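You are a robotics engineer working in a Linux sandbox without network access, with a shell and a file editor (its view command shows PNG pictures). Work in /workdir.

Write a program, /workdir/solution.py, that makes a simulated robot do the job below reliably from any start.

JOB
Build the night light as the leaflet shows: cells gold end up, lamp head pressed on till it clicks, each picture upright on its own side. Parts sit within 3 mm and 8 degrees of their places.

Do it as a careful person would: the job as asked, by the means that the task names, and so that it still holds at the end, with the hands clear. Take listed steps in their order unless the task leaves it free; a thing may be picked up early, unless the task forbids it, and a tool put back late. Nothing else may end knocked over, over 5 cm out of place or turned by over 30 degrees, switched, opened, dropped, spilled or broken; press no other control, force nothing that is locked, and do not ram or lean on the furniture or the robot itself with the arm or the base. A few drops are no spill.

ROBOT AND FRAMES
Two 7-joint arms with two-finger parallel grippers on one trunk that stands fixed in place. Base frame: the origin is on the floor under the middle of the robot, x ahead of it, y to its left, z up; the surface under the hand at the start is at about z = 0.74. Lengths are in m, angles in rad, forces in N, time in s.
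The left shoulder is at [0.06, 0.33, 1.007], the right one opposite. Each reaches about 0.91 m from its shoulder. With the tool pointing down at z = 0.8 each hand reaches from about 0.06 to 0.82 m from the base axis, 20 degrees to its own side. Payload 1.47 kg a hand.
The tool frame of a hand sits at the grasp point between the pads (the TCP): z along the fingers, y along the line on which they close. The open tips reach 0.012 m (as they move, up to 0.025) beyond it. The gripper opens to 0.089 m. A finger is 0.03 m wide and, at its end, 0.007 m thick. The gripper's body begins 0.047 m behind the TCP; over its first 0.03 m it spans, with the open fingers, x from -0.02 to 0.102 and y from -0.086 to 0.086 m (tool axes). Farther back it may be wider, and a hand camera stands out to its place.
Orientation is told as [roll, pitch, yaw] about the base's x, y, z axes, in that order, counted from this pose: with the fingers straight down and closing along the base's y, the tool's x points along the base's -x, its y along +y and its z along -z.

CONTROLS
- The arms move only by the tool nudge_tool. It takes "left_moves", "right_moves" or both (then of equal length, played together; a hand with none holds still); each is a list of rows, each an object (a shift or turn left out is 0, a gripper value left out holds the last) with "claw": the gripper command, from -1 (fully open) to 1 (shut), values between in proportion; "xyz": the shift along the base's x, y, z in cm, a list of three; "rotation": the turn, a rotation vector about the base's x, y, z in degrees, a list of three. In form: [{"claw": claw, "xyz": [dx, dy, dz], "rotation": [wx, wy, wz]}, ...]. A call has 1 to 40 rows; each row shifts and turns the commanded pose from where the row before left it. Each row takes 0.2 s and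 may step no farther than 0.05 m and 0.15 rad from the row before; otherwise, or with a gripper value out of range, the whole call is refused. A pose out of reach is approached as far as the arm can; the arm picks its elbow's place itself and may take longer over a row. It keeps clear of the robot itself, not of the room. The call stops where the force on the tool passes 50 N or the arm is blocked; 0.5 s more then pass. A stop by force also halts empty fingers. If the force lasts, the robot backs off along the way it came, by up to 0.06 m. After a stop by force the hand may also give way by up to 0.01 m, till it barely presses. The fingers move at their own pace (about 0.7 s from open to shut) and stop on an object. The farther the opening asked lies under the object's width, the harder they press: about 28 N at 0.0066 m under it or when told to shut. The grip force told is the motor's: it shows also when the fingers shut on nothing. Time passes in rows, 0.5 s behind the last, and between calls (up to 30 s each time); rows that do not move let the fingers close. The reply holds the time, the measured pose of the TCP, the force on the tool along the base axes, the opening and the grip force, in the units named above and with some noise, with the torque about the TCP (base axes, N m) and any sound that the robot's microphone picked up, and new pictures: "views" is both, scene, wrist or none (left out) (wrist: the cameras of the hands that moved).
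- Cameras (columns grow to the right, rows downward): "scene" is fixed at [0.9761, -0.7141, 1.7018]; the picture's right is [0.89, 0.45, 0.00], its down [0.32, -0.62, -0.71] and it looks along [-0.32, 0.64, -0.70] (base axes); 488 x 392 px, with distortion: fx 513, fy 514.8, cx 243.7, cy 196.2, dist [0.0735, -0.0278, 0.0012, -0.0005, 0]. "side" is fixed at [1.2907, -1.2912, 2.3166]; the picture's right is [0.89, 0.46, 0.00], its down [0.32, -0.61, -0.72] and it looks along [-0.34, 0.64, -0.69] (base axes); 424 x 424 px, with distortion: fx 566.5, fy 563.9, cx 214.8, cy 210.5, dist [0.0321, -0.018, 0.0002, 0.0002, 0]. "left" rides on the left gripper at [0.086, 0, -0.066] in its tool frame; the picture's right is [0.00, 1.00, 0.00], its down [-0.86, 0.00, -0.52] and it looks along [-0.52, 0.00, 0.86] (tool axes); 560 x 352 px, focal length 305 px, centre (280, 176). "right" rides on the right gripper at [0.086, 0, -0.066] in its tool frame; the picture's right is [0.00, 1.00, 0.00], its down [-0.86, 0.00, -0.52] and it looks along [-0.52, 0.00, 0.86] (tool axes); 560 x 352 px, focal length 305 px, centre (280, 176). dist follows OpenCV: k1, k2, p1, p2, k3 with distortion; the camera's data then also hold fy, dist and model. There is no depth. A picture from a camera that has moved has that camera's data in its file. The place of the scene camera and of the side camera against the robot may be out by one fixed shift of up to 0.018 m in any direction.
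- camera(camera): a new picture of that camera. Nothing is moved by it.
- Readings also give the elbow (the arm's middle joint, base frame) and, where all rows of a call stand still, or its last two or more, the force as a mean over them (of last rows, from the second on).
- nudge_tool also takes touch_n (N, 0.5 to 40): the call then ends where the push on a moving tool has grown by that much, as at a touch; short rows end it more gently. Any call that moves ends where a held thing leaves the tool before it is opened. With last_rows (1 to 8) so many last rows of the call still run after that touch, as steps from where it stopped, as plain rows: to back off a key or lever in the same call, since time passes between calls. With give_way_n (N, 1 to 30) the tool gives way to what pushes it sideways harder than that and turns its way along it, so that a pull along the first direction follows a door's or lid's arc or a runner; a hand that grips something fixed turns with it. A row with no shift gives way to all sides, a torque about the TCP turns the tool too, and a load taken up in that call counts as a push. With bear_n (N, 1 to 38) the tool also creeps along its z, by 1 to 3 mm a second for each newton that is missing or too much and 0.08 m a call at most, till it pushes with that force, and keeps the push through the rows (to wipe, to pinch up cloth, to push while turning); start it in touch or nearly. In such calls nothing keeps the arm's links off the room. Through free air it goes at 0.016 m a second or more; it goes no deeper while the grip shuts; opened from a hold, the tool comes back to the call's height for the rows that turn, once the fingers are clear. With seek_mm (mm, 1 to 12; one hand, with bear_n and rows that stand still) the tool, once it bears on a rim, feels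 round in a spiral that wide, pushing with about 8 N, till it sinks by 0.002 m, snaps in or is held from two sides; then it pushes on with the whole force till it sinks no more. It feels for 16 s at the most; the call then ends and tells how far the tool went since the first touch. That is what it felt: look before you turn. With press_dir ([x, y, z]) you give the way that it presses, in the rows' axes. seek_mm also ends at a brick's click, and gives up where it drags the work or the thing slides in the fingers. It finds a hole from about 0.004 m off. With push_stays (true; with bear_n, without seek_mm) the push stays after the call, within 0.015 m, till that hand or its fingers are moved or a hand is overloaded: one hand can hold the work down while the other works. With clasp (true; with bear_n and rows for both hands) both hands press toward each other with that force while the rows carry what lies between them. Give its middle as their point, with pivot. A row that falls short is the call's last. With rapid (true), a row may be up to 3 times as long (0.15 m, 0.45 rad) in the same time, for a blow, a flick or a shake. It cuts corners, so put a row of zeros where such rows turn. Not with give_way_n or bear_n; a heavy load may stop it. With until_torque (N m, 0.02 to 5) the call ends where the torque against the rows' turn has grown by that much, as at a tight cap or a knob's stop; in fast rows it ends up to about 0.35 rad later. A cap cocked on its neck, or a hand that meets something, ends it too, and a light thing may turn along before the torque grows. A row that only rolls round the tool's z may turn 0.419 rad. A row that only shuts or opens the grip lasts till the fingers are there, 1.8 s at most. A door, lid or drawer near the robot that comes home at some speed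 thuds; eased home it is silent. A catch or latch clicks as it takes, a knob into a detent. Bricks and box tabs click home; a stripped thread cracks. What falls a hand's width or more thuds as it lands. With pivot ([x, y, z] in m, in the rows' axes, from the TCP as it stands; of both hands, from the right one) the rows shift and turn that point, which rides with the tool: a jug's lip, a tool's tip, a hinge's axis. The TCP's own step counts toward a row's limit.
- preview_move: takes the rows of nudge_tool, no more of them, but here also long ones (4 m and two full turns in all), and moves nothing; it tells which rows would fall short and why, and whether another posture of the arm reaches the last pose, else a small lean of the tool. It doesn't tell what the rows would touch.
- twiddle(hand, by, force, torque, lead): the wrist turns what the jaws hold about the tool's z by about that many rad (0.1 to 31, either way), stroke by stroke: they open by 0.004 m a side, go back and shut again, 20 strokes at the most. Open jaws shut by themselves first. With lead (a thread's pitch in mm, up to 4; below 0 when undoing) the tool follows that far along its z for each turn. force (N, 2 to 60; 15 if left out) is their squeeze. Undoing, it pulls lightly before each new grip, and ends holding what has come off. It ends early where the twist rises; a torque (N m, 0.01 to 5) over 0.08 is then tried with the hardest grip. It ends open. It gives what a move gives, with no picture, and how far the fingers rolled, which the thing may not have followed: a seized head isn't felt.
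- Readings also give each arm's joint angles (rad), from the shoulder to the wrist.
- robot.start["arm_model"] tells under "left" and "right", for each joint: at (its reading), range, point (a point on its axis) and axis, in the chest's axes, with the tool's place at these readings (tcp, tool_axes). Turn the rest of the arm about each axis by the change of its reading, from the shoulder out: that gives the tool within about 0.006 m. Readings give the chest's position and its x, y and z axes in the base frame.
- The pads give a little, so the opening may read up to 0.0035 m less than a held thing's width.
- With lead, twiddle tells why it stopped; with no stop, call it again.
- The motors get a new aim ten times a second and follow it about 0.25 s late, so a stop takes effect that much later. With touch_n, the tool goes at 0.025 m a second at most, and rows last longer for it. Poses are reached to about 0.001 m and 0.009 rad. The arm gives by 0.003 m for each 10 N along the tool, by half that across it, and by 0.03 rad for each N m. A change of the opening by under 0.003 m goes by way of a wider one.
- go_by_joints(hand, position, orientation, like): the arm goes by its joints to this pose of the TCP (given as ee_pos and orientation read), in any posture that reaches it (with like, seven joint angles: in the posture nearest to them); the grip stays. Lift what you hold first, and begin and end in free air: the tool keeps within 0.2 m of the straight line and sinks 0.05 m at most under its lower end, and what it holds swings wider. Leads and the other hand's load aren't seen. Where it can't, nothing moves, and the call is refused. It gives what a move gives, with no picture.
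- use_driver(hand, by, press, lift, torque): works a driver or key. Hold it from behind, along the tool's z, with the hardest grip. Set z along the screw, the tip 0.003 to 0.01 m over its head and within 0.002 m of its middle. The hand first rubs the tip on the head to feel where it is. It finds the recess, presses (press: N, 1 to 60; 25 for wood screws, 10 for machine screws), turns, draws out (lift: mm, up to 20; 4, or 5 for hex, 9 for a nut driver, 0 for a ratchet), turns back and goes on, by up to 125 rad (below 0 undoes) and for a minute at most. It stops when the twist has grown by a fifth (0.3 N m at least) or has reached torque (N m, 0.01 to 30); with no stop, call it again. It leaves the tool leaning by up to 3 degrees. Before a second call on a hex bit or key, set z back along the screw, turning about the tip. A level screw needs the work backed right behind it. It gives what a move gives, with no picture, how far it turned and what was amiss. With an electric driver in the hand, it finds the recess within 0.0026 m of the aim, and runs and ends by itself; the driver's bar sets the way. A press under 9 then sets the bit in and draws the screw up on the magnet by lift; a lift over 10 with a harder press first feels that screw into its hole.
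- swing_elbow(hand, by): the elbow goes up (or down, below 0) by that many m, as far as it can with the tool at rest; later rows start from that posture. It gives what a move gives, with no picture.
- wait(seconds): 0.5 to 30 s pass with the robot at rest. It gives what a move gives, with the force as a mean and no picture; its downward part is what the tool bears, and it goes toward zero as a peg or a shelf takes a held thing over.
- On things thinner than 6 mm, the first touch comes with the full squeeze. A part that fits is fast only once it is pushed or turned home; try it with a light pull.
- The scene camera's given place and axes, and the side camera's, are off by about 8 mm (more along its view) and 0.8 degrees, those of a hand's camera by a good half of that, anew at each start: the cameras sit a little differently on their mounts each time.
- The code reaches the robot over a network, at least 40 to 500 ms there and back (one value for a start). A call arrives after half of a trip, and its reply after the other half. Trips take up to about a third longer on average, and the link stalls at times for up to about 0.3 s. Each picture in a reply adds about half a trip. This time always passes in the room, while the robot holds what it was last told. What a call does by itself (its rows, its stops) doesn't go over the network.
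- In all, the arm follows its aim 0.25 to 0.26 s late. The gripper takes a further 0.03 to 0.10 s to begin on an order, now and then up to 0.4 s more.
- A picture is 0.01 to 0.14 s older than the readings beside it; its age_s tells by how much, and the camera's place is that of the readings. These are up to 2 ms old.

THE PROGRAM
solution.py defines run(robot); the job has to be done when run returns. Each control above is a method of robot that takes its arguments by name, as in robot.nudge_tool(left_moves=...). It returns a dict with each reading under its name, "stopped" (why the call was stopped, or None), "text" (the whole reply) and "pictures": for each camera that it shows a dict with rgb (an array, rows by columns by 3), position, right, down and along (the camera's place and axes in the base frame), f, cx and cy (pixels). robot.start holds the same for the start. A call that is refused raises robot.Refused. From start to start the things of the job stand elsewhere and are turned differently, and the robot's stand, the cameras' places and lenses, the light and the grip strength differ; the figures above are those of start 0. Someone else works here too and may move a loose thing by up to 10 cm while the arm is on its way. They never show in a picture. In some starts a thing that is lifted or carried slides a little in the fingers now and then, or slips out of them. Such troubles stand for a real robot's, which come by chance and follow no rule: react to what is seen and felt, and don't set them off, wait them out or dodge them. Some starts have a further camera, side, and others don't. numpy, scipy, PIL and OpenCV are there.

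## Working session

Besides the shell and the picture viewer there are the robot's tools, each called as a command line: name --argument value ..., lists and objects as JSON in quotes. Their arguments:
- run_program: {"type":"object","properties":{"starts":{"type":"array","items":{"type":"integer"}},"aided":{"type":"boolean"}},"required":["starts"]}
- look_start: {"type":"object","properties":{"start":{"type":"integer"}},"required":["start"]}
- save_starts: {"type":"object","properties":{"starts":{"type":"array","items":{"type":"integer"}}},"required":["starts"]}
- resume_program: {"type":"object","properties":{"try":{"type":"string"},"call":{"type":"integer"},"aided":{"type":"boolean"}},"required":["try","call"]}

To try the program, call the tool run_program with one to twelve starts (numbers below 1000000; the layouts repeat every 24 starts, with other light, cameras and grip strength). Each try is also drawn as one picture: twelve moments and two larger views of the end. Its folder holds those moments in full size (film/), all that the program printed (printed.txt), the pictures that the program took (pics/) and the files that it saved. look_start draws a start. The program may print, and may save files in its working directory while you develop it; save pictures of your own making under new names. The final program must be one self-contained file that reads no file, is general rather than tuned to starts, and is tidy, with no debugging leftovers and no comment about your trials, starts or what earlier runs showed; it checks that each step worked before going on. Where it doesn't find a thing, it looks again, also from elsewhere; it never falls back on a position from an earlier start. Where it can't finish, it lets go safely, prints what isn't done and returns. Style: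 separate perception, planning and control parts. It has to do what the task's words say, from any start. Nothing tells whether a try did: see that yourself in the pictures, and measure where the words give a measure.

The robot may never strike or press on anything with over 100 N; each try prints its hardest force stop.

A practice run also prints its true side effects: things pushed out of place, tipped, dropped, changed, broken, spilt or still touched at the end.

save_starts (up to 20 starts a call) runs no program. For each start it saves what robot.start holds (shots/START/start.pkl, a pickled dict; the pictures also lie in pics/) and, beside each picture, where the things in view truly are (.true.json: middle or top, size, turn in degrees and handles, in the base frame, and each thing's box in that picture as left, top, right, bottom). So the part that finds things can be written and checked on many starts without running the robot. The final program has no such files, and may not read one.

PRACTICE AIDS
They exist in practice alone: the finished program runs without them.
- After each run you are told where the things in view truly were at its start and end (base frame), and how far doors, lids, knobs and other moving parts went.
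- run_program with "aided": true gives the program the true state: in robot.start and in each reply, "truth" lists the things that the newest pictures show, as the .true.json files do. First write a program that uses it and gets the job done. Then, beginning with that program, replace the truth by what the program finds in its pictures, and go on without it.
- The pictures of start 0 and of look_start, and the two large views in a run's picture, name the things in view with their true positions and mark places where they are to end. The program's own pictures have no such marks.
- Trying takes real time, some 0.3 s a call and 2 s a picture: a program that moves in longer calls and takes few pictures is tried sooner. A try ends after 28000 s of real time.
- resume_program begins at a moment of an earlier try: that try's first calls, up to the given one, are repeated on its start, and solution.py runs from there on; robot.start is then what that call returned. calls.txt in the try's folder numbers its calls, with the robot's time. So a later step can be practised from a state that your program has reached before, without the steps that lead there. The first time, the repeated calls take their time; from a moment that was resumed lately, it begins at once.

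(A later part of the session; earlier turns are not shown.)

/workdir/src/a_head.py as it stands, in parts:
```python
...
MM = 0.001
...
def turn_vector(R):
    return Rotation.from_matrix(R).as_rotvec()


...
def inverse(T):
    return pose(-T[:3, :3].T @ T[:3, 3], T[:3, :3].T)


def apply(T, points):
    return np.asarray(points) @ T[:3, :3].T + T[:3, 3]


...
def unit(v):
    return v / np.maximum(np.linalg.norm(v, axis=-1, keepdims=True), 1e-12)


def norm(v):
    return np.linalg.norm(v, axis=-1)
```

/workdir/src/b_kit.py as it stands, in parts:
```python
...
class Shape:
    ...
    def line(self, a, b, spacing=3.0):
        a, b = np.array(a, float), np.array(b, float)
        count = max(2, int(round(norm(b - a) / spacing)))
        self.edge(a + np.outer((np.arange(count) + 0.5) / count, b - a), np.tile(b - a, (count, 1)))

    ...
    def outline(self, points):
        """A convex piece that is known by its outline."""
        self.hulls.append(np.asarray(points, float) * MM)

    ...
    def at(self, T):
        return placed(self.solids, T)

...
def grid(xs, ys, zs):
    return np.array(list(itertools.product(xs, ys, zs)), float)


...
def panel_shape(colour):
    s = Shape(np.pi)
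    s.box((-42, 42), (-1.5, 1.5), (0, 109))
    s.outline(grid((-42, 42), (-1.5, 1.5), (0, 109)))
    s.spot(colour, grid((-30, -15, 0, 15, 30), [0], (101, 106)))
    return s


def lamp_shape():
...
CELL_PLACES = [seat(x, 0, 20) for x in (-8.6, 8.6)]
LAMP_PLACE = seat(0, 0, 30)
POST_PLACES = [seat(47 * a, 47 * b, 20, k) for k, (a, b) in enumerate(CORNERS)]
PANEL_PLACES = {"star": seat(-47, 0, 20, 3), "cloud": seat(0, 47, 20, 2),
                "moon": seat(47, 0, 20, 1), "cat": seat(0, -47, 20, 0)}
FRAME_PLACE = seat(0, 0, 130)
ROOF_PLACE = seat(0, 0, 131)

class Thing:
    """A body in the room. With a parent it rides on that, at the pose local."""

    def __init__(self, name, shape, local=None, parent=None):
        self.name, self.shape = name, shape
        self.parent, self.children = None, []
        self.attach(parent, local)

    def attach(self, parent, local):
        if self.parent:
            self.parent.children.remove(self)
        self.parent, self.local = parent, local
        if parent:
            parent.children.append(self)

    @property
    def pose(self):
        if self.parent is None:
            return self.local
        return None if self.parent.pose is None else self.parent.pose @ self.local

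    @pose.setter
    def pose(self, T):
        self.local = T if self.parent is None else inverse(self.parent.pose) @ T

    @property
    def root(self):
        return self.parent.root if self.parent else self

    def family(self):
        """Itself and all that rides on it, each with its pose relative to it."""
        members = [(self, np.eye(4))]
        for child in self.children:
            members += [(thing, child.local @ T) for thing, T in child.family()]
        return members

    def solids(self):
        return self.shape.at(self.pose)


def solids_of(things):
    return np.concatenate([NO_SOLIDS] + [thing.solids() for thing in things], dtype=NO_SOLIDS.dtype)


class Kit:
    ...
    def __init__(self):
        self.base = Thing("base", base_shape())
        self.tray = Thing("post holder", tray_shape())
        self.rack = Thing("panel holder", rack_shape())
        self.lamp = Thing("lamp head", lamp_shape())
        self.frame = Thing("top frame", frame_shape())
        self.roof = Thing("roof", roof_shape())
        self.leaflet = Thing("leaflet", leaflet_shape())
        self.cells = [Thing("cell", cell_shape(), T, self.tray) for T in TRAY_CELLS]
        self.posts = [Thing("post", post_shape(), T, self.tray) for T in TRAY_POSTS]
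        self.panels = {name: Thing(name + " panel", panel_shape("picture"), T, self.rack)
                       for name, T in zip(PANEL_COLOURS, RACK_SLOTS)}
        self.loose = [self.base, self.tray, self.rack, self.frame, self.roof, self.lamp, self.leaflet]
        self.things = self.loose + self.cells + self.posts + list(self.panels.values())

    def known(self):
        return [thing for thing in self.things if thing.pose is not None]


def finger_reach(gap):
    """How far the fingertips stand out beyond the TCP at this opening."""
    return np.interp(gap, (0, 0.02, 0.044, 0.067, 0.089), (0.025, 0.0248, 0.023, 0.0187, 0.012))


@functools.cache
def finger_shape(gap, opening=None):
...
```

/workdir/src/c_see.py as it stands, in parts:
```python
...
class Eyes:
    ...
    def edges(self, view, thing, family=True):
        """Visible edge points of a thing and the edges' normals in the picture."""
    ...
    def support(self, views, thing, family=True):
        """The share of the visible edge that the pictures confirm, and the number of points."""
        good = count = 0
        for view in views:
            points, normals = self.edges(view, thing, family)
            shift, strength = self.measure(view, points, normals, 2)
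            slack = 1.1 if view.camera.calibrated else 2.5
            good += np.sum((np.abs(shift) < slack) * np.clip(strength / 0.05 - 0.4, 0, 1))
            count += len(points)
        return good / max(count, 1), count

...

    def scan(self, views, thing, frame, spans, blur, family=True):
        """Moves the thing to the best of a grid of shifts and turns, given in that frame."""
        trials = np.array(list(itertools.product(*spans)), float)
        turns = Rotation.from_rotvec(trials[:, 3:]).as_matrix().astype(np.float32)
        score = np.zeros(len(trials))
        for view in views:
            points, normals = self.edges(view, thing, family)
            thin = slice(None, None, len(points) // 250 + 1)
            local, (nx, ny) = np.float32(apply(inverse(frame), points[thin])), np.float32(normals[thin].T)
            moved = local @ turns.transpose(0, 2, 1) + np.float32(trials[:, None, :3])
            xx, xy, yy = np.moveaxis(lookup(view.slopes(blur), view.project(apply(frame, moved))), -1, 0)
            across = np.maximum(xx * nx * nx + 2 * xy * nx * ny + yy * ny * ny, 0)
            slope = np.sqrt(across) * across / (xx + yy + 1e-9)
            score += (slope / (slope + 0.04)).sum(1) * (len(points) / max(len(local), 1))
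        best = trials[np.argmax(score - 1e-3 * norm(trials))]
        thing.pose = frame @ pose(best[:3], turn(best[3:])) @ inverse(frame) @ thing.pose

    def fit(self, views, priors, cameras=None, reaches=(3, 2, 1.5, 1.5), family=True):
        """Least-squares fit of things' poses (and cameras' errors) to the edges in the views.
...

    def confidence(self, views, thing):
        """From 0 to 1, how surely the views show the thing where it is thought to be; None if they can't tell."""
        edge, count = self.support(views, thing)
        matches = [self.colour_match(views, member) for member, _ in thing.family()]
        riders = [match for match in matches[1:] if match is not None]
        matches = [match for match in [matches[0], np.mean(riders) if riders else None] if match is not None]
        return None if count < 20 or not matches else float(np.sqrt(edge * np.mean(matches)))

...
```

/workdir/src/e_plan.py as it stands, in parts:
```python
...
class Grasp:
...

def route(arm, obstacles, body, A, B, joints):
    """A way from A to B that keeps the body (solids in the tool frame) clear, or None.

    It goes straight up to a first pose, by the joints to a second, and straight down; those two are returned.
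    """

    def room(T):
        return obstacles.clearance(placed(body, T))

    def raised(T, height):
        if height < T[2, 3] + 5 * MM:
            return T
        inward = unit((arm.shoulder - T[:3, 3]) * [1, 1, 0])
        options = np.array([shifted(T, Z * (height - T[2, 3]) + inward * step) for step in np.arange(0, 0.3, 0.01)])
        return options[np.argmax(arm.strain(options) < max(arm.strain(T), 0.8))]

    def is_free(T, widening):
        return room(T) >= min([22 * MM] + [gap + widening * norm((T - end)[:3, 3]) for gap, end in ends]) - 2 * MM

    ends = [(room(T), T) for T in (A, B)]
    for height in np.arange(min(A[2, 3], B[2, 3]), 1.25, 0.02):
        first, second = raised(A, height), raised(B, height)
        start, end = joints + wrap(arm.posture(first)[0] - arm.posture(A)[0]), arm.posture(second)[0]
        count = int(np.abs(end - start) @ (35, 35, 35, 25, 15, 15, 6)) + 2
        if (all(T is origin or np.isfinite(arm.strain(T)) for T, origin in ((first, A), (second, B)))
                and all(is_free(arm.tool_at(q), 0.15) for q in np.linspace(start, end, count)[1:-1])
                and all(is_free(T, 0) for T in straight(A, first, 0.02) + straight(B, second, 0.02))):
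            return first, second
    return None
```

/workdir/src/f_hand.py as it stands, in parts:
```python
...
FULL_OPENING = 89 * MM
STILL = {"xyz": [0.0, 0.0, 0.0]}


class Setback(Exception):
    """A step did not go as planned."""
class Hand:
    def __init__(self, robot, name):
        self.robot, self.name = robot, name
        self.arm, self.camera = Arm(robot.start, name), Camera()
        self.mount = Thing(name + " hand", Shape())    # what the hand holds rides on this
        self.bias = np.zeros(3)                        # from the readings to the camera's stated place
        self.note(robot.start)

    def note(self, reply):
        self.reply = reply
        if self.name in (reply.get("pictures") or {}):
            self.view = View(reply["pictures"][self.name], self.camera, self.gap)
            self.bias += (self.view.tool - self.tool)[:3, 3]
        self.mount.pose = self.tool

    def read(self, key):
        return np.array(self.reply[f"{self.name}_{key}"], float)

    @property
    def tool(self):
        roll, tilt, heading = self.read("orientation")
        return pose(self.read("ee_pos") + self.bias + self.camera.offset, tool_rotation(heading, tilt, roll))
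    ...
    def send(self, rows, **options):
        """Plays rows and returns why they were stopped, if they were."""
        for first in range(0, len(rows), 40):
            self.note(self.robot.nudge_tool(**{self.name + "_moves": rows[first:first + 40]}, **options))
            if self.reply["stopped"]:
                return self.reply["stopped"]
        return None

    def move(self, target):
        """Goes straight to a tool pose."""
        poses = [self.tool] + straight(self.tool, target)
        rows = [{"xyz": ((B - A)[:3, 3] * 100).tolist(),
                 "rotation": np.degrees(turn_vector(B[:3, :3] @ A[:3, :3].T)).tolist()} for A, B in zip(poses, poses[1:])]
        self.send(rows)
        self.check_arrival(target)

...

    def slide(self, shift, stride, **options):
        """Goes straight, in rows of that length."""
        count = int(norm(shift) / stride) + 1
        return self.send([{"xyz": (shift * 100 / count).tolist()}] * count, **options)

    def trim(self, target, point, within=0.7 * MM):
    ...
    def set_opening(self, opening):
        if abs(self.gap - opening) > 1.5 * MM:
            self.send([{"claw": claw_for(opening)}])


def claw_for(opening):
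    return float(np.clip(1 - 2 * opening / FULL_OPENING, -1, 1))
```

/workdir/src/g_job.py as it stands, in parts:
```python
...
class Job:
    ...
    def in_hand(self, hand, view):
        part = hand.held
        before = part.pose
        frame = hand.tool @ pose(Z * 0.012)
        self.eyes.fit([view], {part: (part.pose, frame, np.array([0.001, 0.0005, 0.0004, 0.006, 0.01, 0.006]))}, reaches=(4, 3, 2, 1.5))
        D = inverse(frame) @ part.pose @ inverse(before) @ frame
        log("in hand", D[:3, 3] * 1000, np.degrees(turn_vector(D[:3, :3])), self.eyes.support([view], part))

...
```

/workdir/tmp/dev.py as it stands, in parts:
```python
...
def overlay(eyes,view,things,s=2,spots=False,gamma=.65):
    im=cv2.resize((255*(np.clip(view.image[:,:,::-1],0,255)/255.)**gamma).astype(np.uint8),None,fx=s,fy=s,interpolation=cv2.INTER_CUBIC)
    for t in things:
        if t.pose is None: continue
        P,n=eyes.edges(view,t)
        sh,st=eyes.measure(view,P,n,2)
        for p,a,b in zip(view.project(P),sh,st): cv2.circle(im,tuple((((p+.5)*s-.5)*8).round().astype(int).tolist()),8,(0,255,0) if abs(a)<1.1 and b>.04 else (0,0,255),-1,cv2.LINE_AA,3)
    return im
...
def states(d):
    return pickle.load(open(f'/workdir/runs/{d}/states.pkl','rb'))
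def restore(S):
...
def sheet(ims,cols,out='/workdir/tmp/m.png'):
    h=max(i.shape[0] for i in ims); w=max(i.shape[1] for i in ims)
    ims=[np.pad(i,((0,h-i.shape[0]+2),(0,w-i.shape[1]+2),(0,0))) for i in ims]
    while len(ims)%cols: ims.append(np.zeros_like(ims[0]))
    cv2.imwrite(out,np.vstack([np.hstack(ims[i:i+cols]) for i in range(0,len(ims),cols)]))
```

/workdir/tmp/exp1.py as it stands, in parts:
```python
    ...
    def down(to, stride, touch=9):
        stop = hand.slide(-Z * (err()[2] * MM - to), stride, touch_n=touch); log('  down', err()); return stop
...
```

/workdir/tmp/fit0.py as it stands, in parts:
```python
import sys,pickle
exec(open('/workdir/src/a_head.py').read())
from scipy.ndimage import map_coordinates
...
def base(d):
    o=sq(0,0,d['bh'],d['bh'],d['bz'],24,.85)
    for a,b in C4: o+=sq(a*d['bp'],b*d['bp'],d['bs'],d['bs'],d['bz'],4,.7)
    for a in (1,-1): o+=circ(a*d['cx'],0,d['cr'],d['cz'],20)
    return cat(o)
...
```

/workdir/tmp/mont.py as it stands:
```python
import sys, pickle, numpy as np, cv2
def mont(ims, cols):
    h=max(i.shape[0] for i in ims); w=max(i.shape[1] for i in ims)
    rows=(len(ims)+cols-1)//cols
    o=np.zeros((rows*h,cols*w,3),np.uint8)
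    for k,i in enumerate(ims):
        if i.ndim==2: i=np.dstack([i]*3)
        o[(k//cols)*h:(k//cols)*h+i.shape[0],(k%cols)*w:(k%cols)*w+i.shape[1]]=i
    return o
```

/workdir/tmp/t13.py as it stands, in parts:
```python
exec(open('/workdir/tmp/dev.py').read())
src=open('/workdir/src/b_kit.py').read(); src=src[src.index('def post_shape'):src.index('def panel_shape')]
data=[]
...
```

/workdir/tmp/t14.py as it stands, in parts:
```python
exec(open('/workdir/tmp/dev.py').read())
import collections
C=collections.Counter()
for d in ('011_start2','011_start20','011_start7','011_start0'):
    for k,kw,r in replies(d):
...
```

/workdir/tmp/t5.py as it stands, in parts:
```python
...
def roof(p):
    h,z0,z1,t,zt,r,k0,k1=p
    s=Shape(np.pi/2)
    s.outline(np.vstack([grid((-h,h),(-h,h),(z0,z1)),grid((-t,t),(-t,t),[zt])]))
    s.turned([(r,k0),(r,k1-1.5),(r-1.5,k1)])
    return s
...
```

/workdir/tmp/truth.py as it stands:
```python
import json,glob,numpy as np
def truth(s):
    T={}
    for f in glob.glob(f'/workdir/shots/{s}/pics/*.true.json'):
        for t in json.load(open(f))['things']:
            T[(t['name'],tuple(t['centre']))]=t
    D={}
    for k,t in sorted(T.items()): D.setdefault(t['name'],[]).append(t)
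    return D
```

```bash
cd /workdir && cp -r src src_v1 && python3 - <<'E'
s=open('src/b_kit.py').read()
a=s.index('class Thing:'); b=s.index('    def attach(self')
s=s[:a]+'''class Thing:
    """A body in the room. With a parent it rides on that, at the pose local."""

    def __init__(self, name, shape, local=None, parent=None):
        self.name, self.shape = name, shape
        self.kind = name.split()[-1]
        self.parent, self.children = None, []
        self.attach(parent, local)

'''+s[b:]
s=s.replace('''        return self.shape.at(self.pose)


def solids_of''','''        return self.shape.at(self.pose)

    def top(self):
        return max(apply(thing.pose, thing.shape.surface)[:, 2].max() for thing, _ in self.family())


def solids_of''')
s=s.replace('Thing("lamp head", lamp_shape())','Thing("lamp", lamp_shape())')
s=s.replace('''        return [thing for thing in self.things if thing.pose is not None]
''','''        return [thing for thing in self.things if thing.pose is not None]

    def steps(self):
        """The leaflet's steps, each with its parts and their places on the base."""
        panels, places = [self.panels[name] for name in PANEL_PLACES], list(PANEL_PLACES.values())
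        return [(self.cells, CELL_PLACES), ([self.lamp], [LAMP_PLACE]), (self.posts, POST_PLACES),
                (panels[:2], places[:2]), (panels[2:], places[2:]),
                ([self.frame], [FRAME_PLACE]), ([self.roof], [ROOF_PLACE])]
''')
s=s.replace('''    s.outline(grid((-42, 42), (-1.5, 1.5), (0, 109)))
''','''    s.outline(grid((-42, 42), (-1.5, 1.5), (0, 109)))
    for x, z in itertools.product((-42, 42), (0, 109)):
        s.line((x, -1.1, z), (x, 1.1, z), 0.5)
''')
open('src/b_kit.py','w').write(s)

s=open('src/c_see.py').read()
s=s.replace('''    def confidence(self, views, thing):''','''    def in_hand(self, view, part, pads):
        """Measures how a held part sits between the pads, and returns the support for that.

        It mostly slides along its own z. Other changes count only if they explain the picture clearly better.
        """
        before = part.pose
        across = pads[:3, 1]
        along = unit(before[:3, 2] - across * (across @ before[:3, 2])) if abs(across @ before[:3, 2]) < 0.7 else pads[:3, 2]
        frame = pose(pads[:3, 3], np.c_[np.cross(across, along), across, along])
        slides, best = np.arange(-18, 12, 0.5) * MM, (-1, before)
        for shifts, angles, spread, handicap in (
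                ([0], [0], (0.0004, 0.0003, 0.001, 0.003, 0.002, 0.005), 0),
                (np.arange(-6, 6.1) * MM, np.arange(-0.2, 0.21, 0.0125), (0.001, 0.0005, 0.001, 0.02, 0.02, 0.01), 0.12)):
            part.pose = before
            self.scan([view], part, frame, [shifts, [0], slides[::1 + bool(handicap)], [0], angles, [0]], 0.8)
            self.fit([view], {part: (part.pose, frame, np.array(spread))}, reaches=(3, 2, 1.5))
            support = self.support([view], part)[0]
            if support - handicap > best[0]:
                best = support, part.pose
            if support > 0.8:
                break
        support, part.pose = best
        return support

    def height_in_place(self, views, part):
        """How far a part stands above its place, and the support for that."""
        seated = part.pose
        self.scan(views, part, seated, [[0], [0], np.arange(0, 36) * MM, [0], [0], [0]], 0.8)
        spread = np.array([0.0005, 0.0005, 0.0005, 0.01, 0.01, 0.01 if part.shape.period else 0])
        self.fit(views, {part: (part.pose, part.pose, spread)})
        return (part.pose - seated)[2, 3], self.support(views, part)[0]

    def confidence(self, views, thing):''')
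open('src/c_see.py','w').write(s)

s=open('src/e_plan.py').read()
s=s.replace('''def route(arm, obstacles, body, A, B, joints):
    """A way from A to B that keeps the body (solids in the tool frame) clear, or None.

    It goes straight up to a first pose, by the joints to a second, and straight down; those two are returned.
    """
''','''def lowest(solids):
    return np.min(solids["frame"][:, 2, 3] - (np.abs(solids["frame"][:, 2, :3]) * solids["half"]).sum(1))


def route(arm, obstacles, body, A, B, joints, arrival=0.0):
    """A way from A to B that keeps the body (solids in the tool frame) clear, or None.

    It goes straight up to a first pose, by the joints to a second, no lower than arrival, and straight down;
    those two poses are returned.
    """
''')
s=s.replace("first, second = raised(A, height), raised(B, height)","first, second = raised(A, height), raised(B, max(height, arrival))")
s+='''

def next_aim(misses, play):
    """Where to aim beside a hole's measured place, given the offsets at which the part met the rim."""
    steps = np.arange(-16, 17) * 0.25 * MM
    offsets = grid(steps, steps, [0])

    def enters(aim):
        return 1 / (1 + (norm(offsets - aim) / play) ** 6)

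    chance = 1 / (1 + (norm(offsets) / MM) ** 2) ** 2
    for miss in misses:
        chance *= 1 - 0.9 * enters(miss * [1, 1, 0])
    return max(offsets[::2], key=lambda aim: chance @ enters(aim))
'''
open('src/e_plan.py','w').write(s)

s=open('src/f_hand.py').read()
s=s.replace('''STILL = {"xyz": [0.0, 0.0, 0.0]}
''','''STILL = {"xyz": [0.0, 0.0, 0.0]}
GIVE = 0.8 * MM     # how far the arm stays behind its command for each newton that it presses down with
''')
s=s.replace('''        self.bias = np.zeros(3)                        # from the readings to the camera's stated place
''','''        self.bias = np.zeros(3)                        # from the readings to the camera's stated place
        self.grip_gap, self.sounds = 0.0, ""
''')
s=s.replace('''        self.mount.pose = self.tool

''','''        self.mount.pose = self.tool
        self.sounds += str(reply.get("heard", ""))
        if self.held and self.gap < max(self.grip_gap - 5 * MM, self.grip_gap / 2):
            part = self.held
            part.lose()
            raise Setback(f"the {part.name} slipped out of the fingers")

''')
s=s.replace('''    @property
    def force(self):
        return self.read("mean force" if f"{self.name}_mean force" in self.reply else "ft_force")
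''','''    @property
    def push(self):
        """The force with which it presses down."""
        return self.read("mean force" if f"{self.name}_mean force" in self.reply else "ft_force")[2]

    @property
    def pads(self):
        return self.tool @ pose(Z * (finger_reach(self.gap) - 12 * MM))
''')
s=s.replace('''        """Goes straight to a tool pose."""
''','''        """Goes straight to a tool pose."""
        self.ease()
''')
s=s.replace('''    def slide(self, shift, stride, **options):
        """Goes straight, in rows of that length."""
        count = int(norm(shift) / stride) + 1
        return self.send([{"xyz": (shift * 100 / count).tolist()}] * count, **options)
''','''    def rise(self, height, stride=5 * MM, **options):
        """Goes straight up or down from where the tool is, in rows of that length."""
        height += GIVE * self.push * (self.push > 1.5)
        count = int(abs(height) / stride) + 1
        return self.send([{"xyz": [0.0, 0.0, height * 100 / count]}] * count, **options)

    def ease(self):
        """Stops pressing."""
        if self.push > 2:
            self.rise(0)
''')
s=s.replace('''            self.send([{"claw": claw_for(opening)}])
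''','''            self.send([{"claw": claw_for(opening)}])

    def grip(self, part, width):
        """Shuts the fingers on a part and says whether they found its width."""
        self.send([{"claw": 1.0}])
        if not max(width - 4 * MM, width / 2) < self.gap < width + 3 * MM:
            return False
        self.grip_gap = self.gap
        part.attach(self.mount, inverse(self.tool) @ part.pose)
        return True

    def release(self, opening):
        self.ease()
        part = self.held
        if part:
            part.attach(None, part.pose)
        self.set_opening(opening)
''')
open('src/f_hand.py','w').write(s)
s=open('src/b_kit.py').read()
s=s.replace('''        self.parent, self.children = None, []
        self.attach(parent, local)
''','''        self.parent, self.children, self.last_seen = None, [], None
        self.attach(parent, local)
''')
s=s.replace('''    @property
    def pose(self):
        if self.parent is None:''','''    def lose(self):
        if self.pose is not None:
            self.last_seen = self.pose
        self.attach(None, None)

    @property
    def pose(self):
        if self.parent is None:''')
open('src/b_kit.py','w').write(s)
E
cat > tmp/t15.py <<'E'
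exec(open('/workdir/tmp/dev.py').read())
for d in ('011_start0','011_start2','011_start20','011_start7'):
    for S in states(d):
        kit,eyes,view,held=restore(S)
        if S['name']=='put':
            T=held.pose; t0=time.time(); pads=S['tool']@pose(Z*(finger_reach(S['gap'])-.012))
            s=eyes.in_hand(view,held,pads); D=inverse(T)@held.pose; t1=time.time()-t0
            # recover from a fake slide of 8 mm
            T1=held.pose; held.pose=T1@pose(Z*.008); s2=eyes.in_hand(view,held,pads); D2=inverse(T1)@held.pose
            print(d[9:],held.name[:6],'%.2f'%s,(D[:3,3]*1000).round(1),np.degrees(turn_vector(D[:3,:3])).round(1),'%.1fs'%t1,'| %.2f'%s2,(D2[:3,3]*1000).round(1),end=' ')
            k=kit.things.index(held)
        if S['name']=='after':
            h,s=eyes.height_in_place([view],kit.things[k]); print('| placed %.1f %.2f'%(h*1000,s))
E
python3 tmp/t15.py
```

```text
0 cell 0.80 [-0.   0.1  0.1] [0. 0. 0.] 0.5s | 0.80 [-0.  0.  0.] | placed 0.7 0.89
0 cell 0.90 [ 0.   0.2 -0.1] [-0. -0. -0.] 0.1s | 0.98 [0. 0. 0.] | placed 1.0 0.84
0 lamp h 0.95 [-0.  0. -0.] [ 0.  0. -0.] 0.0s | 0.95 [-0.  0. -0.] | placed 0.4 0.93
0 post 0.91 [-2.2 -0.5 -7.7] [-0.3  1.5  0.1] 0.4s | 0.91 [ 0. -0.  0.] | placed 0.1 0.88
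0 post 0.82 [ 0.   0.3 -2.3] [ 0.1 -0.1  0. ] 0.1s | 0.81 [ 0.   0.2 -0.1] | placed 0.1 0.90
0 post 0.84 [ 0.1 -0.1 -0. ] [0. 0. 0.] 0.1s | 0.83 [ 0.  0. -0.] | placed 0.0 0.83
0 post 0.95 [0.1 0.  0.1] [ 0.1 -0.   0. ] 0.1s | 0.95 [0. 0. 0.] | placed 0.0 0.95
0 star p 0.97 [0.  0.  0.5] [ 0.  -0.   0.1] 0.1s | 0.97 [ 0.1  0.  -2.4] | placed 0.5 1.00
0 cloud  0.97 [ 0.2 -0.1  0.6] [ 0. -0. -0.] 0.1s | 0.97 [ 0.  -0.   0.3] | placed 1.1 1.00
0 moon p 0.98 [0.1 0.1 0.9] [-0.  -0.   0.1] 0.1s | 0.98 [ 0.  0. -0.] | placed 3.9 1.00
0 cat pa 1.00 [ 0.2 -0.   1.6] [0. 0. 0.] 0.0s | 1.00 [ 0.1  0.  -2.8] | placed 1.1 1.00
0 top fr 0.91 [0. 0. 0.] [-0.  0. -0.] 0.1s | 0.91 [0. 0. 0.] | placed 0.3 0.93
0 roof 0.36 [-0.  0. -0.] [ 0. -0. -0.] 0.9s | 0.36 [ 0. -0. -0.] | placed 23.0 0.31
2 cell 0.90 [-0.1  0.1  0.1] [-0.1  0.   0. ] 0.1s | 0.88 [-0. -0.  0.] | placed 0.7 0.78
2 cell 0.86 [-0.   0.1  0.1] [-0.  0.  0.] 0.1s | 0.89 [-0.  0. -0.] | placed 0.1 0.78
2 lamp h 0.98 [-0.  0.  0.] [0. 0. 0.] 0.1s | 0.98 [-0.  0.  0.] | placed 0.4 0.98
2 post 0.83 [-0.3 -0.  -0. ] [-0.  0. -0.] 0.1s | 0.85 [-0.2 -0.  -0.1] | placed 0.3 0.95
2 post 0.89 [-0.3  0.  -0. ] [ 0.1  0.1 -0. ] 0.1s | 0.89 [-0.2  0.  -0.1] | placed -0.0 0.95
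2 post 0.92 [-0.1  0.   0.1] [-0.1  0.  -0. ] 0.1s | 0.92 [-0.1 -0.   0.1] | placed 0.0 0.83
2 post 0.89 [ 0.2 -0.   0.2] [-0.1 -0.  -0. ] 0.1s | 0.89 [ 0.1 -0.   0. ] | placed 0.0 0.95
2 star p 1.00 [ 0.2 -0.  -3.9] [ 0.  -0.1 -0.1] 0.1s | 1.00 [ 0.2 -0.  -0.3] | placed 1.1 1.00
2 cloud  1.00 [0.1 0.  2. ] [ 0.  0. -0.] 0.1s | 1.00 [ 0.3 -0.  -5.4] | placed 0.1 0.90
2 moon p 0.92 [ 0.1  0.  -1.1] [ 0.  -0.   0.1] 0.1s | 0.90 [ 0.1  0.  -0.1] | placed 0.0 1.00
2 cat pa 0.98 [-0.   0.1  3.1] [-0.   0.1  0. ] 0.1s | 0.98 [-0.  -0.  -0.9] | placed 4.7 1.00
2 top fr 0.87 [ 0. -0. -0.] [-0.  -0.  -0.1] 0.1s | 0.87 [ 0. -0. -0.] | placed 0.5 0.47
2 roof 0.93 [-0.1 -0.   0.4] [0.1 0.2 0. ] 0.1s | 0.93 [-0.  0. -0.] | placed 1.0 0.14
20 cell 0.86 [-0.1 -0.3  0.2] [ 0.1  0.  -0. ] 0.1s | 0.90 [-0.1 -0.1  0. ] | placed 0.9 0.87
20 cell 0.96 [-0.2 -0.1 -0. ] [ 0. -0.  0.] 0.1s | 0.96 [-0.1 -0.   0.1] | placed 0.1 0.91
20 lamp h 0.98 [ 0.  -0.  -0.1] [-0. -0.  0.] 0.1s | 0.98 [ 0. -0. -0.] | placed 0.1 0.97
20 post 0.94 [0.  0.2 0.2] [ 0.1 -0.1 -0. ] 0.1s | 0.93 [0.  0.1 0. ] | placed 0.1 0.98
20 post 1.00 [ 0.1 -0.1  0.2] [-0.1 -0.  -0.1] 0.1s | 1.00 [ 0. -0.  0.] | placed 0.0 0.95
20 post 0.77 [-0.1  0.   0.4] [ 0.  0. -0.] 0.4s | 0.77 [-0.  0. -0.] | placed 0.9 0.79
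20 post 0.78 [ 2.2  0.3 -0.9] [ 0.3 -0.4  0. ] 0.4s | 0.78 [-0. -0.  0.] | placed 0.0 0.91
20 star p 0.98 [ 0.  -0.   0.1] [ 0. -0. -0.] 0.1s | 0.99 [ 0. -0.  0.] | placed 0.3 1.00
20 cloud  0.98 [-0.  -0.   0.2] [0. 0. 0.] 0.1s | 0.98 [-0.  0.  0.] | placed 0.8 0.97
20 moon p 0.92 [ 0.  -0.   1.4] [ 0. -0. -0.] 0.1s | 0.92 [ 0. -0. -0.] | placed -0.0 1.00
20 cat pa 0.97 [ 0.  -0.   0.1] [ 0. -0.  0.] 0.1s | 0.97 [0. 0. 0.] | placed 0.8 1.00
20 top fr 0.90 [-0.  0. -0.] [-0. -0.  0.] 0.1s | 0.90 [-0. -0. -0.] | placed -0.2 0.97
7 cell 0.90 [-0.  -0.1  0.1] [ 0.1  0.  -0. ] 0.1s | 0.90 [ 0. -0. -0.] | placed 0.8 0.90
7 cell 0.98 [-0.1  0.  -0.1] [-0.  0. -0.] 0.1s | 0.98 [-0. -0.  0.] | placed 0.9 0.89
7 lamp h 0.93 [-0.  0.  0.] [0. 0. 0.] 0.0s | 0.93 [-0.  0.  0.] | placed 0.5 0.92
7 post 0.83 [-0.  -0.3 -0.1] [-0.   0.1 -0. ] 0.0s | 0.83 [-0.  -0.3 -0.1] | placed -0.0 0.96
7 post 0.83 [-0.3 -0.   0.1] [0. 0. 0.] 0.1s | 0.92 [-0.4 -0.  -0.2] | placed 0.7 0.98
7 post 0.77 [-0.3 -0.1  0.2] [ 0.  0. -0.] 0.4s | 0.77 [-0.2  0.   0.1] | placed 27.1 0.17
7 post 0.93 [0.  0.3 0.2] [ 0.  -0.1 -0. ] 0.1s | 0.93 [0.  0.1 0.1] | placed 0.1 0.96
7 star p 0.95 [-0.  -0.  -0.6] [ 0. -0. -0.] 0.1s | 0.95 [ 0. -0. -0.] | placed 6.0 0.86
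7 cloud  0.97 [0.1 0.  0. ] [-0. -0.  0.] 0.1s | 0.97 [ 0.  0. -0.] | placed 0.0 1.00
7 moon p 0.91 [ 0.  -0.1 -0.6] [ 0.  -0.  -0.1] 0.1s | 0.91 [ 0. -0. -0.] | placed 0.5 1.00
7 cat pa 0.91 [ 0.   0.  -0.3] [ 0. -0.  0.] 0.1s | 0.91 [0.  0.  0.1] | placed -0.0 1.00
7 top fr 0.78 [-0.  0.  0.] [ 0.  0. -0.] 0.7s | 0.77 [-0.  0.  0.] | placed 0.4 0.34
7 roof 0.84 [-0.  -0.   0.1] [-0.1 -0.  -0. ] 0.1s | 0.84 [-0. -0.  0.] | placed 5.9 0.10
```

```bash
cd /workdir && cat > tmp/t16.py <<'E'
exec(open('/workdir/tmp/dev.py').read())
ims=[]
for d in ('011_start2','011_start7'):
    for S in states(d)[-4::3]:
        kit,eyes,view,held=restore(S); t=kit.roof if kit.roof.parent else kit.frame
        ims.append(overlay(eyes,view,[kit.base],s=1.6))
        T=t.pose
        eyes.scan([view],t,T,[np.arange(-4,4.1)*MM]*2+[np.arange(-4,12)*MM,[0],[0],np.linspace(-.04,.04,5)],.8)
        eyes.fit([view],{t:(t.pose,t.pose,np.array([.001]*3+[.02]*3))}); D=inverse(T)@t.pose
        print(d,t.name,D[:3,3]*1000,np.degrees(turn_vector(D[:3,:3])),eyes.support([view],t))
sheet(ims,2)
E
python3 tmp/t16.py; grep -A12 "== top frame\|== roof" runs/011_start7/log.txt | grep -c . ; grep "truth top frame\|truth lantern\|truth night" runs/011_start{2,7}/log.txt | tail -4;  awk '/== top frame/{c=1} c' runs/011_start2/log.txt | grep -A14 "hover err" | cut -c1-150
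```

```text
011_start2 top frame [-0.488  0.388  1.011] [ 0.542 -0.248 -0.955] (np.float32(0.51195437), 195)
011_start2 roof [-2.743 -2.164  6.234] [ 0.28  -0.412 -3.36 ] (np.float32(0.17521866), 151)
011_start7 top frame [-3.934  2.037  4.835] [ 0.083 -0.477  0.123] (np.float32(0.7253749), 190)
011_start7 roof [-3.906 -3.548 -0.152] [ 0.084 -0.596 -0.022] (np.float32(0.0939472), 116)
27
runs/011_start7/log.txt:   truth top frame [ 0.54  -0.009  0.876] -73 0 (0.87 0.881)
runs/011_start7/log.txt:   truth night light base [ 0.538 -0.01   0.759] -73 0 (0.74 0.778)
runs/011_start7/log.txt:   truth lantern roof [ 0.542 -0.007  0.896] -73 0 (0.872 0.92)
runs/011_start7/log.txt:   truth night light base [ 0.538 -0.01   0.759] -73 0 (0.74 0.778)
  hover err [-0.16  0.1  16.9 ] [0.2546 0.0031 0.0009]
      #265 r 10r [  0.    0.  -13.9]  {'touch_n': 9} -> [580.9 -29.1 897.4] F [-0.7 -0.3 -1.7] g 0.0303  t 592.5 
  down [0.54 0.1  2.3 ]
      #266 r 6r [ 0.   0.  -6.3]  {'touch_n': 9} -> [581.4 -29.2 895.7] F [-1.6 -0.4  5.8] g 0.0303  t 594.8 
  down [ 1.0506 -0.058   0.5076]
      #267 r 5r [0. 0. 0.]  {'bear_n': 20, 'press_dir': [0, 0, -1]} -> [582.7 -27.8 892. ] F [-1.9 -1.3 14.2] g 0.0303  t 596.8 
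  bear [ 2.54  1.3  -3.46] [-1.93 -1.29 14.24] None
      #268 r 2r [0. 0. 5.]   -> [582.1 -28.1 891.8] F [-1.3 -1.   9.4] g 0.0303  t 598.2 
      #269 r 8r [0.  0.  7.7]   -> [580.2 -29.5 892.3] F [ 0.1  0.2 -0.4] g 0.0303  t 600.9 
      #270 r 2r [0. 0. 0.]   -> [580.4 -29.5 892.9] F [-0.   0.2 -0.9] g 0.0303  t 602.3 
  pull [ 0.   -0.4  -2.29] [-0.05  0.15 -0.89] None
      #271 r 1r [ 0.   0.  -0.7]  {'touch_n': 9} -> [580.4 -29.5 892.8] F [ 0.  -0.4 -1.2] g 0.0303  t 603.5 
  down [ 0.   -0.4  -2.39]
      #272 r 1r [0 0 0] (-0.01124)  -> [580.4 -29.5 893. ] F [-0.1 -0.  -0.2] g 0.0452  t 604.9 
      #273 r 6r [ 0.  0. 40.]   -> [579.9 -29.2 933.4] F [0.5 0.1 0. ] g 0.0452  t 607.2 
--
  hover err [ 0.45 -0.53 18.63] [-0.0077  0.0857  0.1873]
      #291 r 10r [  0.    0.  -14.6]  {'touch_n': 9} -> [550.5   4.5 931. ] F [0.4 0.4 0.2] g 0.0179  t 641.8 
  down [ 0.04 -0.35  3.63]
      #292 r 7r [ 0.   0.  -7.6]  {'touch_n': 9} -> [550.8   4.4 929. ] F [-0.1 -0.1  0.3] g 0.0179 stopped in row 7 (right hand): the force on the to
  down [ 0.57 -0.35  1.64]
      #293 r 5r [0. 0. 0.]  {'bear_n': 20, 'press_dir': [0, 0, -1]} -> [552.2   5.  927.4] F [-2.3 -0.5 13. ] g 0.0179  t 646.5 
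  bear [2.29 0.6  0.05] [-2.27 -0.52 12.99] None
      #294 r 2r [0. 0. 5.]   -> [551.7   4.5 927.3] F [-1.9 -0.1 12.9] g 0.0179  t 648 
      #295 r 5r [0.  0.  4.1]   -> [551.7   4.5 927.3] F [-0.5  0.5  6.2] g 0.0179  t 650 
      #296 r 2r [0. 0. 0.]   -> [551.7   4.5 927.3] F [-0.3  0.4  6.5] g 0.0179  t 651.4 
  pull [ 1.55 -0.04 -0.06] [-0.33  0.41  6.51] None
      #297 r 3r [ 0.   0.  -2.9]  {'touch_n': 9} -> [551.9   4.6 927.3] F [-1.1 -0.6  9.7] g 0.0179  t 653 
  down [ 1.75  0.06 -0.06]
      #298 r 1r [0 0 0] (0.2944)  -> [551.7   4.5 927.1] F [-0.3 -0.2  0.2] g 0.032  t 654.8 
      #299 r 6r [ 0.  0. 40.]   -> [550.7   3.9 959.4] F [0.2 0.2 0.3] g 0.032  t 657 
```

View /workdir/tmp/m.png

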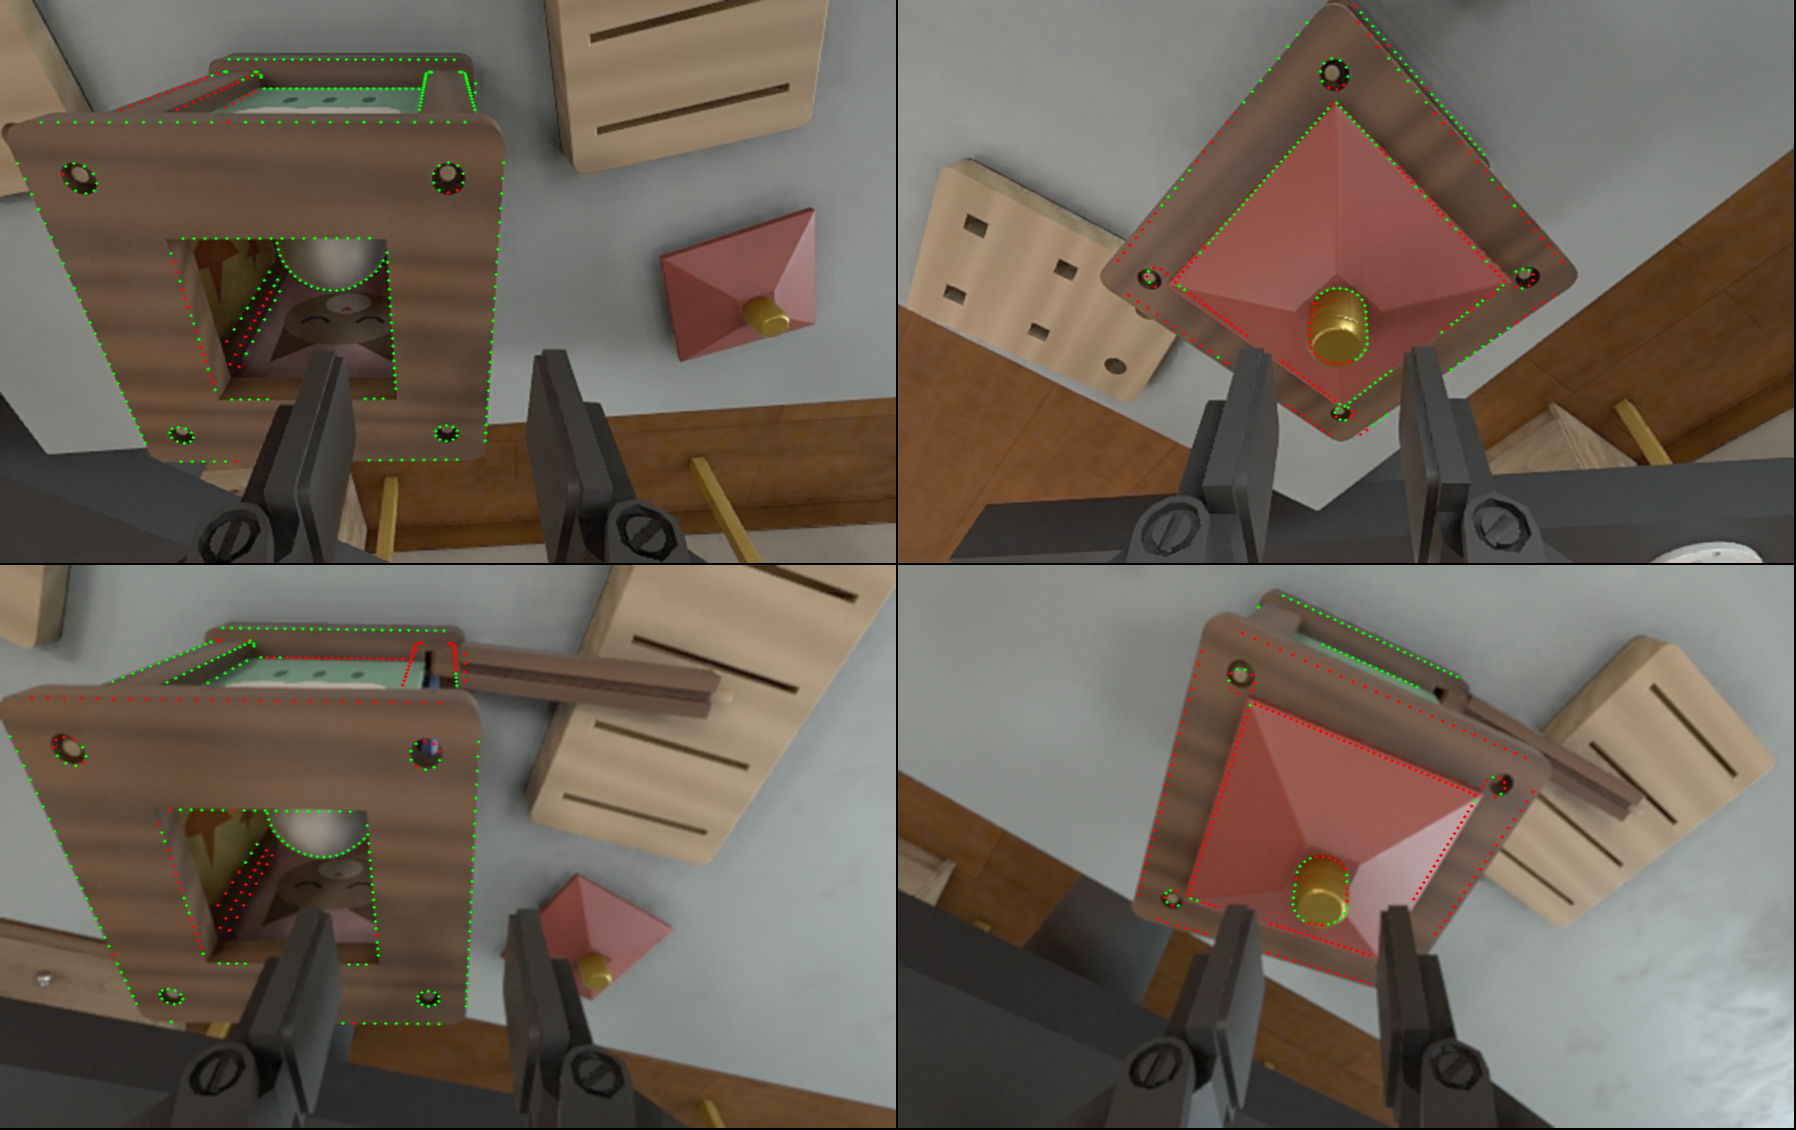

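```bash
cd /workdir && cat > tmp/t17.py <<'E'
exec(open('/workdir/tmp/dev.py').read())
for d in ('011_start2','011_start7'):
    print(['%.0e'%np.abs(S['things'][0][1][:3,:3]@S['things'][0][1][:3,:3].T-np.eye(3)).max() for S in states(d)][::3])
E
python3 tmp/t17.py
```

```text
['1e-14', '1e-13', '9e-13', '8e-12', '7e-11', '6e-10', '6e-09', '5e-08', '5e-07', '4e-06', '4e-05', '1e-04', '1e-03', '9e-03']
['9e-15', '8e-14', '8e-13', '7e-12', '6e-11', '5e-10', '5e-09', '4e-08', '4e-07', '4e-06', '3e-05', '3e-04', '3e-03']
```

```bash
cd /workdir && python3 - <<'E'
s=open('src/a_head.py').read()
s=s.replace('''def apply(T, points):''','''def rigid(T):
    """The pose without the rounding errors that it has gathered."""
    return None if T is None else pose(T[:3, 3], Rotation.from_matrix(T[:3, :3]).as_matrix())


def apply(T, points):''')
open('src/a_head.py','w').write(s)
s=open('src/b_kit.py').read()
s=s.replace("self.parent, self.local = parent, local","self.parent, self.local = parent, rigid(local)")
s=s.replace("self.local = T if self.parent is None else inverse(self.parent.pose) @ T","self.local = rigid(T if self.parent is None else inverse(self.parent.pose) @ T)")
open('src/b_kit.py','w').write(s)
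s=open('src/c_see.py').read()
s=s.replace('''    def scan(self, views, thing, frame, spans, blur, family=True):
        """Moves the thing to the best of a grid of shifts and turns, given in that frame."""''','''    def scan(self, views, thing, frame, spans, blur, caution=0.001):
        """Moves the thing to the best of a grid of shifts and turns, given in that frame.

        caution: how many edge points each millimetre or degree of change has to gain.
        """''')
s=s.replace('''            points, normals = self.edges(view, thing, family)
            thin''','''            points, normals = self.edges(view, thing)
            thin''')
s=s.replace("np.argmax(score - 1e-3 * norm(trials))","np.argmax(score - caution * (norm(trials[:, :3]) / MM + np.degrees(norm(trials[:, 3:]))))")
s=s.replace("[0], angles, [0]], 0.8)","[0], angles, [0]], 0.8, 0.35)")
s=s.replace("[0], [0], [0]], 0.8)\n        spread","[0], [0], [0]], 0.8, 0.35)\n        spread")
open('src/c_see.py','w').write(s)
E
python3 tmp/t15.py | grep "pa\|p 0\|p 1\|cloud\|^0\|top\|roof"
```

```text
0 cell 0.80 [-0.   0.1  0.1] [0. 0. 0.] 0.4s | 0.80 [-0.  0.  0.] | placed 0.7 0.89
0 cell 0.90 [ 0.   0.2 -0.1] [-0. -0. -0.] 0.1s | 0.98 [0. 0. 0.] | placed 1.0 0.84
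0 lamp h 0.95 [-0.  0. -0.] [ 0.  0. -0.] 0.1s | 0.95 [-0.  0. -0.] | placed 0.4 0.93
0 post 0.91 [-2.2 -0.5 -7.7] [-0.3  1.5  0.1] 0.5s | 0.91 [ 0. -0.  0.] | placed 0.1 0.88
0 post 0.82 [ 0.   0.3 -2.3] [ 0.1 -0.1  0. ] 0.0s | 0.81 [ 0.   0.2 -0.1] | placed 0.1 0.90
0 post 0.84 [ 0.1 -0.1 -0. ] [0. 0. 0.] 0.1s | 0.83 [ 0.  0. -0.] | placed 0.0 0.83
0 post 0.95 [0.1 0.  0.1] [ 0.1 -0.   0. ] 0.1s | 0.95 [0. 0. 0.] | placed 0.0 0.95
0 star p 0.96 [0. 0. 0.] [-0.  -0.   0.1] 0.1s | 0.97 [-0.   0.   0.5] | placed 0.5 1.00
0 cloud  0.97 [ 0.2 -0.1  0.6] [ 0. -0. -0.] 0.1s | 0.97 [ 0.  -0.   0.3] | placed 0.3 1.00
0 moon p 0.98 [0.2 0.  0.3] [ 0.  -0.   0.1] 0.1s | 0.98 [-0.   0.   0.3] | placed 0.0 0.98
0 cat pa 1.00 [ 0.3 -0.   0.2] [-0.  0.  0.] 0.1s | 1.00 [-0.1 -0.   1.9] | placed 1.0 1.00
0 top fr 0.91 [0. 0. 0.] [-0.  0. -0.] 0.1s | 0.91 [0. 0. 0.] | placed -0.1 0.93
0 roof 0.36 [-0.  0. -0.] [ 0. -0. -0.] 0.9s | 0.36 [ 0. -0. -0.] | placed 21.9 0.30
2 star p 1.00 [ 0.2 -0.  -3.9] [ 0.  -0.1 -0.1] 0.1s | 1.00 [ 0.2 -0.  -0.3] | placed 1.1 1.00
2 cloud  1.00 [0.2 0.  0.3] [ 0.  0. -0.] 0.0s | 0.98 [-0.2 -0.   4.4] | placed 0.1 0.90
2 moon p 0.92 [ 0.   0.  -0.9] [ 0. -0.  0.] 0.1s | 0.93 [-0.1  0.   4.3] | placed 0.0 1.00
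2 cat pa 1.00 [0.1 0.  0.2] [0.  0.1 0. ] 0.1s | 0.98 [-0.3  0.   4.4] | placed 4.9 0.94
2 top fr 0.87 [ 0. -0. -0.] [-0.  -0.  -0.1] 0.1s | 0.87 [ 0. -0. -0.] | placed 0.1 0.89
2 roof 0.93 [-0.1 -0.   0.4] [0.1 0.2 0. ] 0.1s | 0.93 [-0.  0. -0.] | placed 0.7 0.93
20 star p 0.98 [ 0.  -0.   0.1] [ 0. -0. -0.] 0.1s | 0.99 [ 0. -0.  0.] | placed 0.3 1.00
20 cloud  0.98 [-0.  -0.   0.2] [0. 0. 0.] 0.1s | 0.98 [-0.  0.  0.] | placed 0.3 1.00
20 moon p 0.92 [ 0.  -0.   1.4] [ 0. -0. -0.] 0.1s | 0.92 [ 0. -0. -0.] | placed -0.0 1.00
20 cat pa 0.97 [ 0.  -0.   0.1] [ 0. -0.  0.] 0.1s | 0.97 [0. 0. 0.] | placed 0.8 1.00
20 top fr 0.90 [-0.  0. -0.] [-0. -0.  0.] 0.1s | 0.90 [-0. -0. -0.] | placed -0.1 0.99
7 star p 0.95 [-0.  -0.  -0.6] [ 0. -0. -0.] 0.0s | 0.94 [0.1 0.1 3.3] | placed 0.7 1.00
7 cloud  0.97 [0.1 0.  0. ] [-0. -0.  0.] 0.1s | 0.95 [-0.3  0.   1.3] | placed 0.0 1.00
7 moon p 0.91 [ 0.  -0.1 -0.6] [ 0.  -0.  -0.1] 0.1s | 0.91 [ 0. -0. -0.] | placed 0.0 1.00
7 cat pa 0.91 [ 0.   0.  -0.3] [ 0. -0.  0.] 0.0s | 0.91 [0.  0.  0.1] | placed -0.0 1.00
7 top fr 0.78 [-0.  0.  0.] [ 0.  0. -0.] 0.6s | 0.77 [-0.  0.  0.] | placed 0.1 0.78
7 roof 0.84 [-0.  -0.   0.1] [-0.1 -0.  -0. ] 0.1s | 0.84 [-0. -0.  0.] | placed 0.4 0.91
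```

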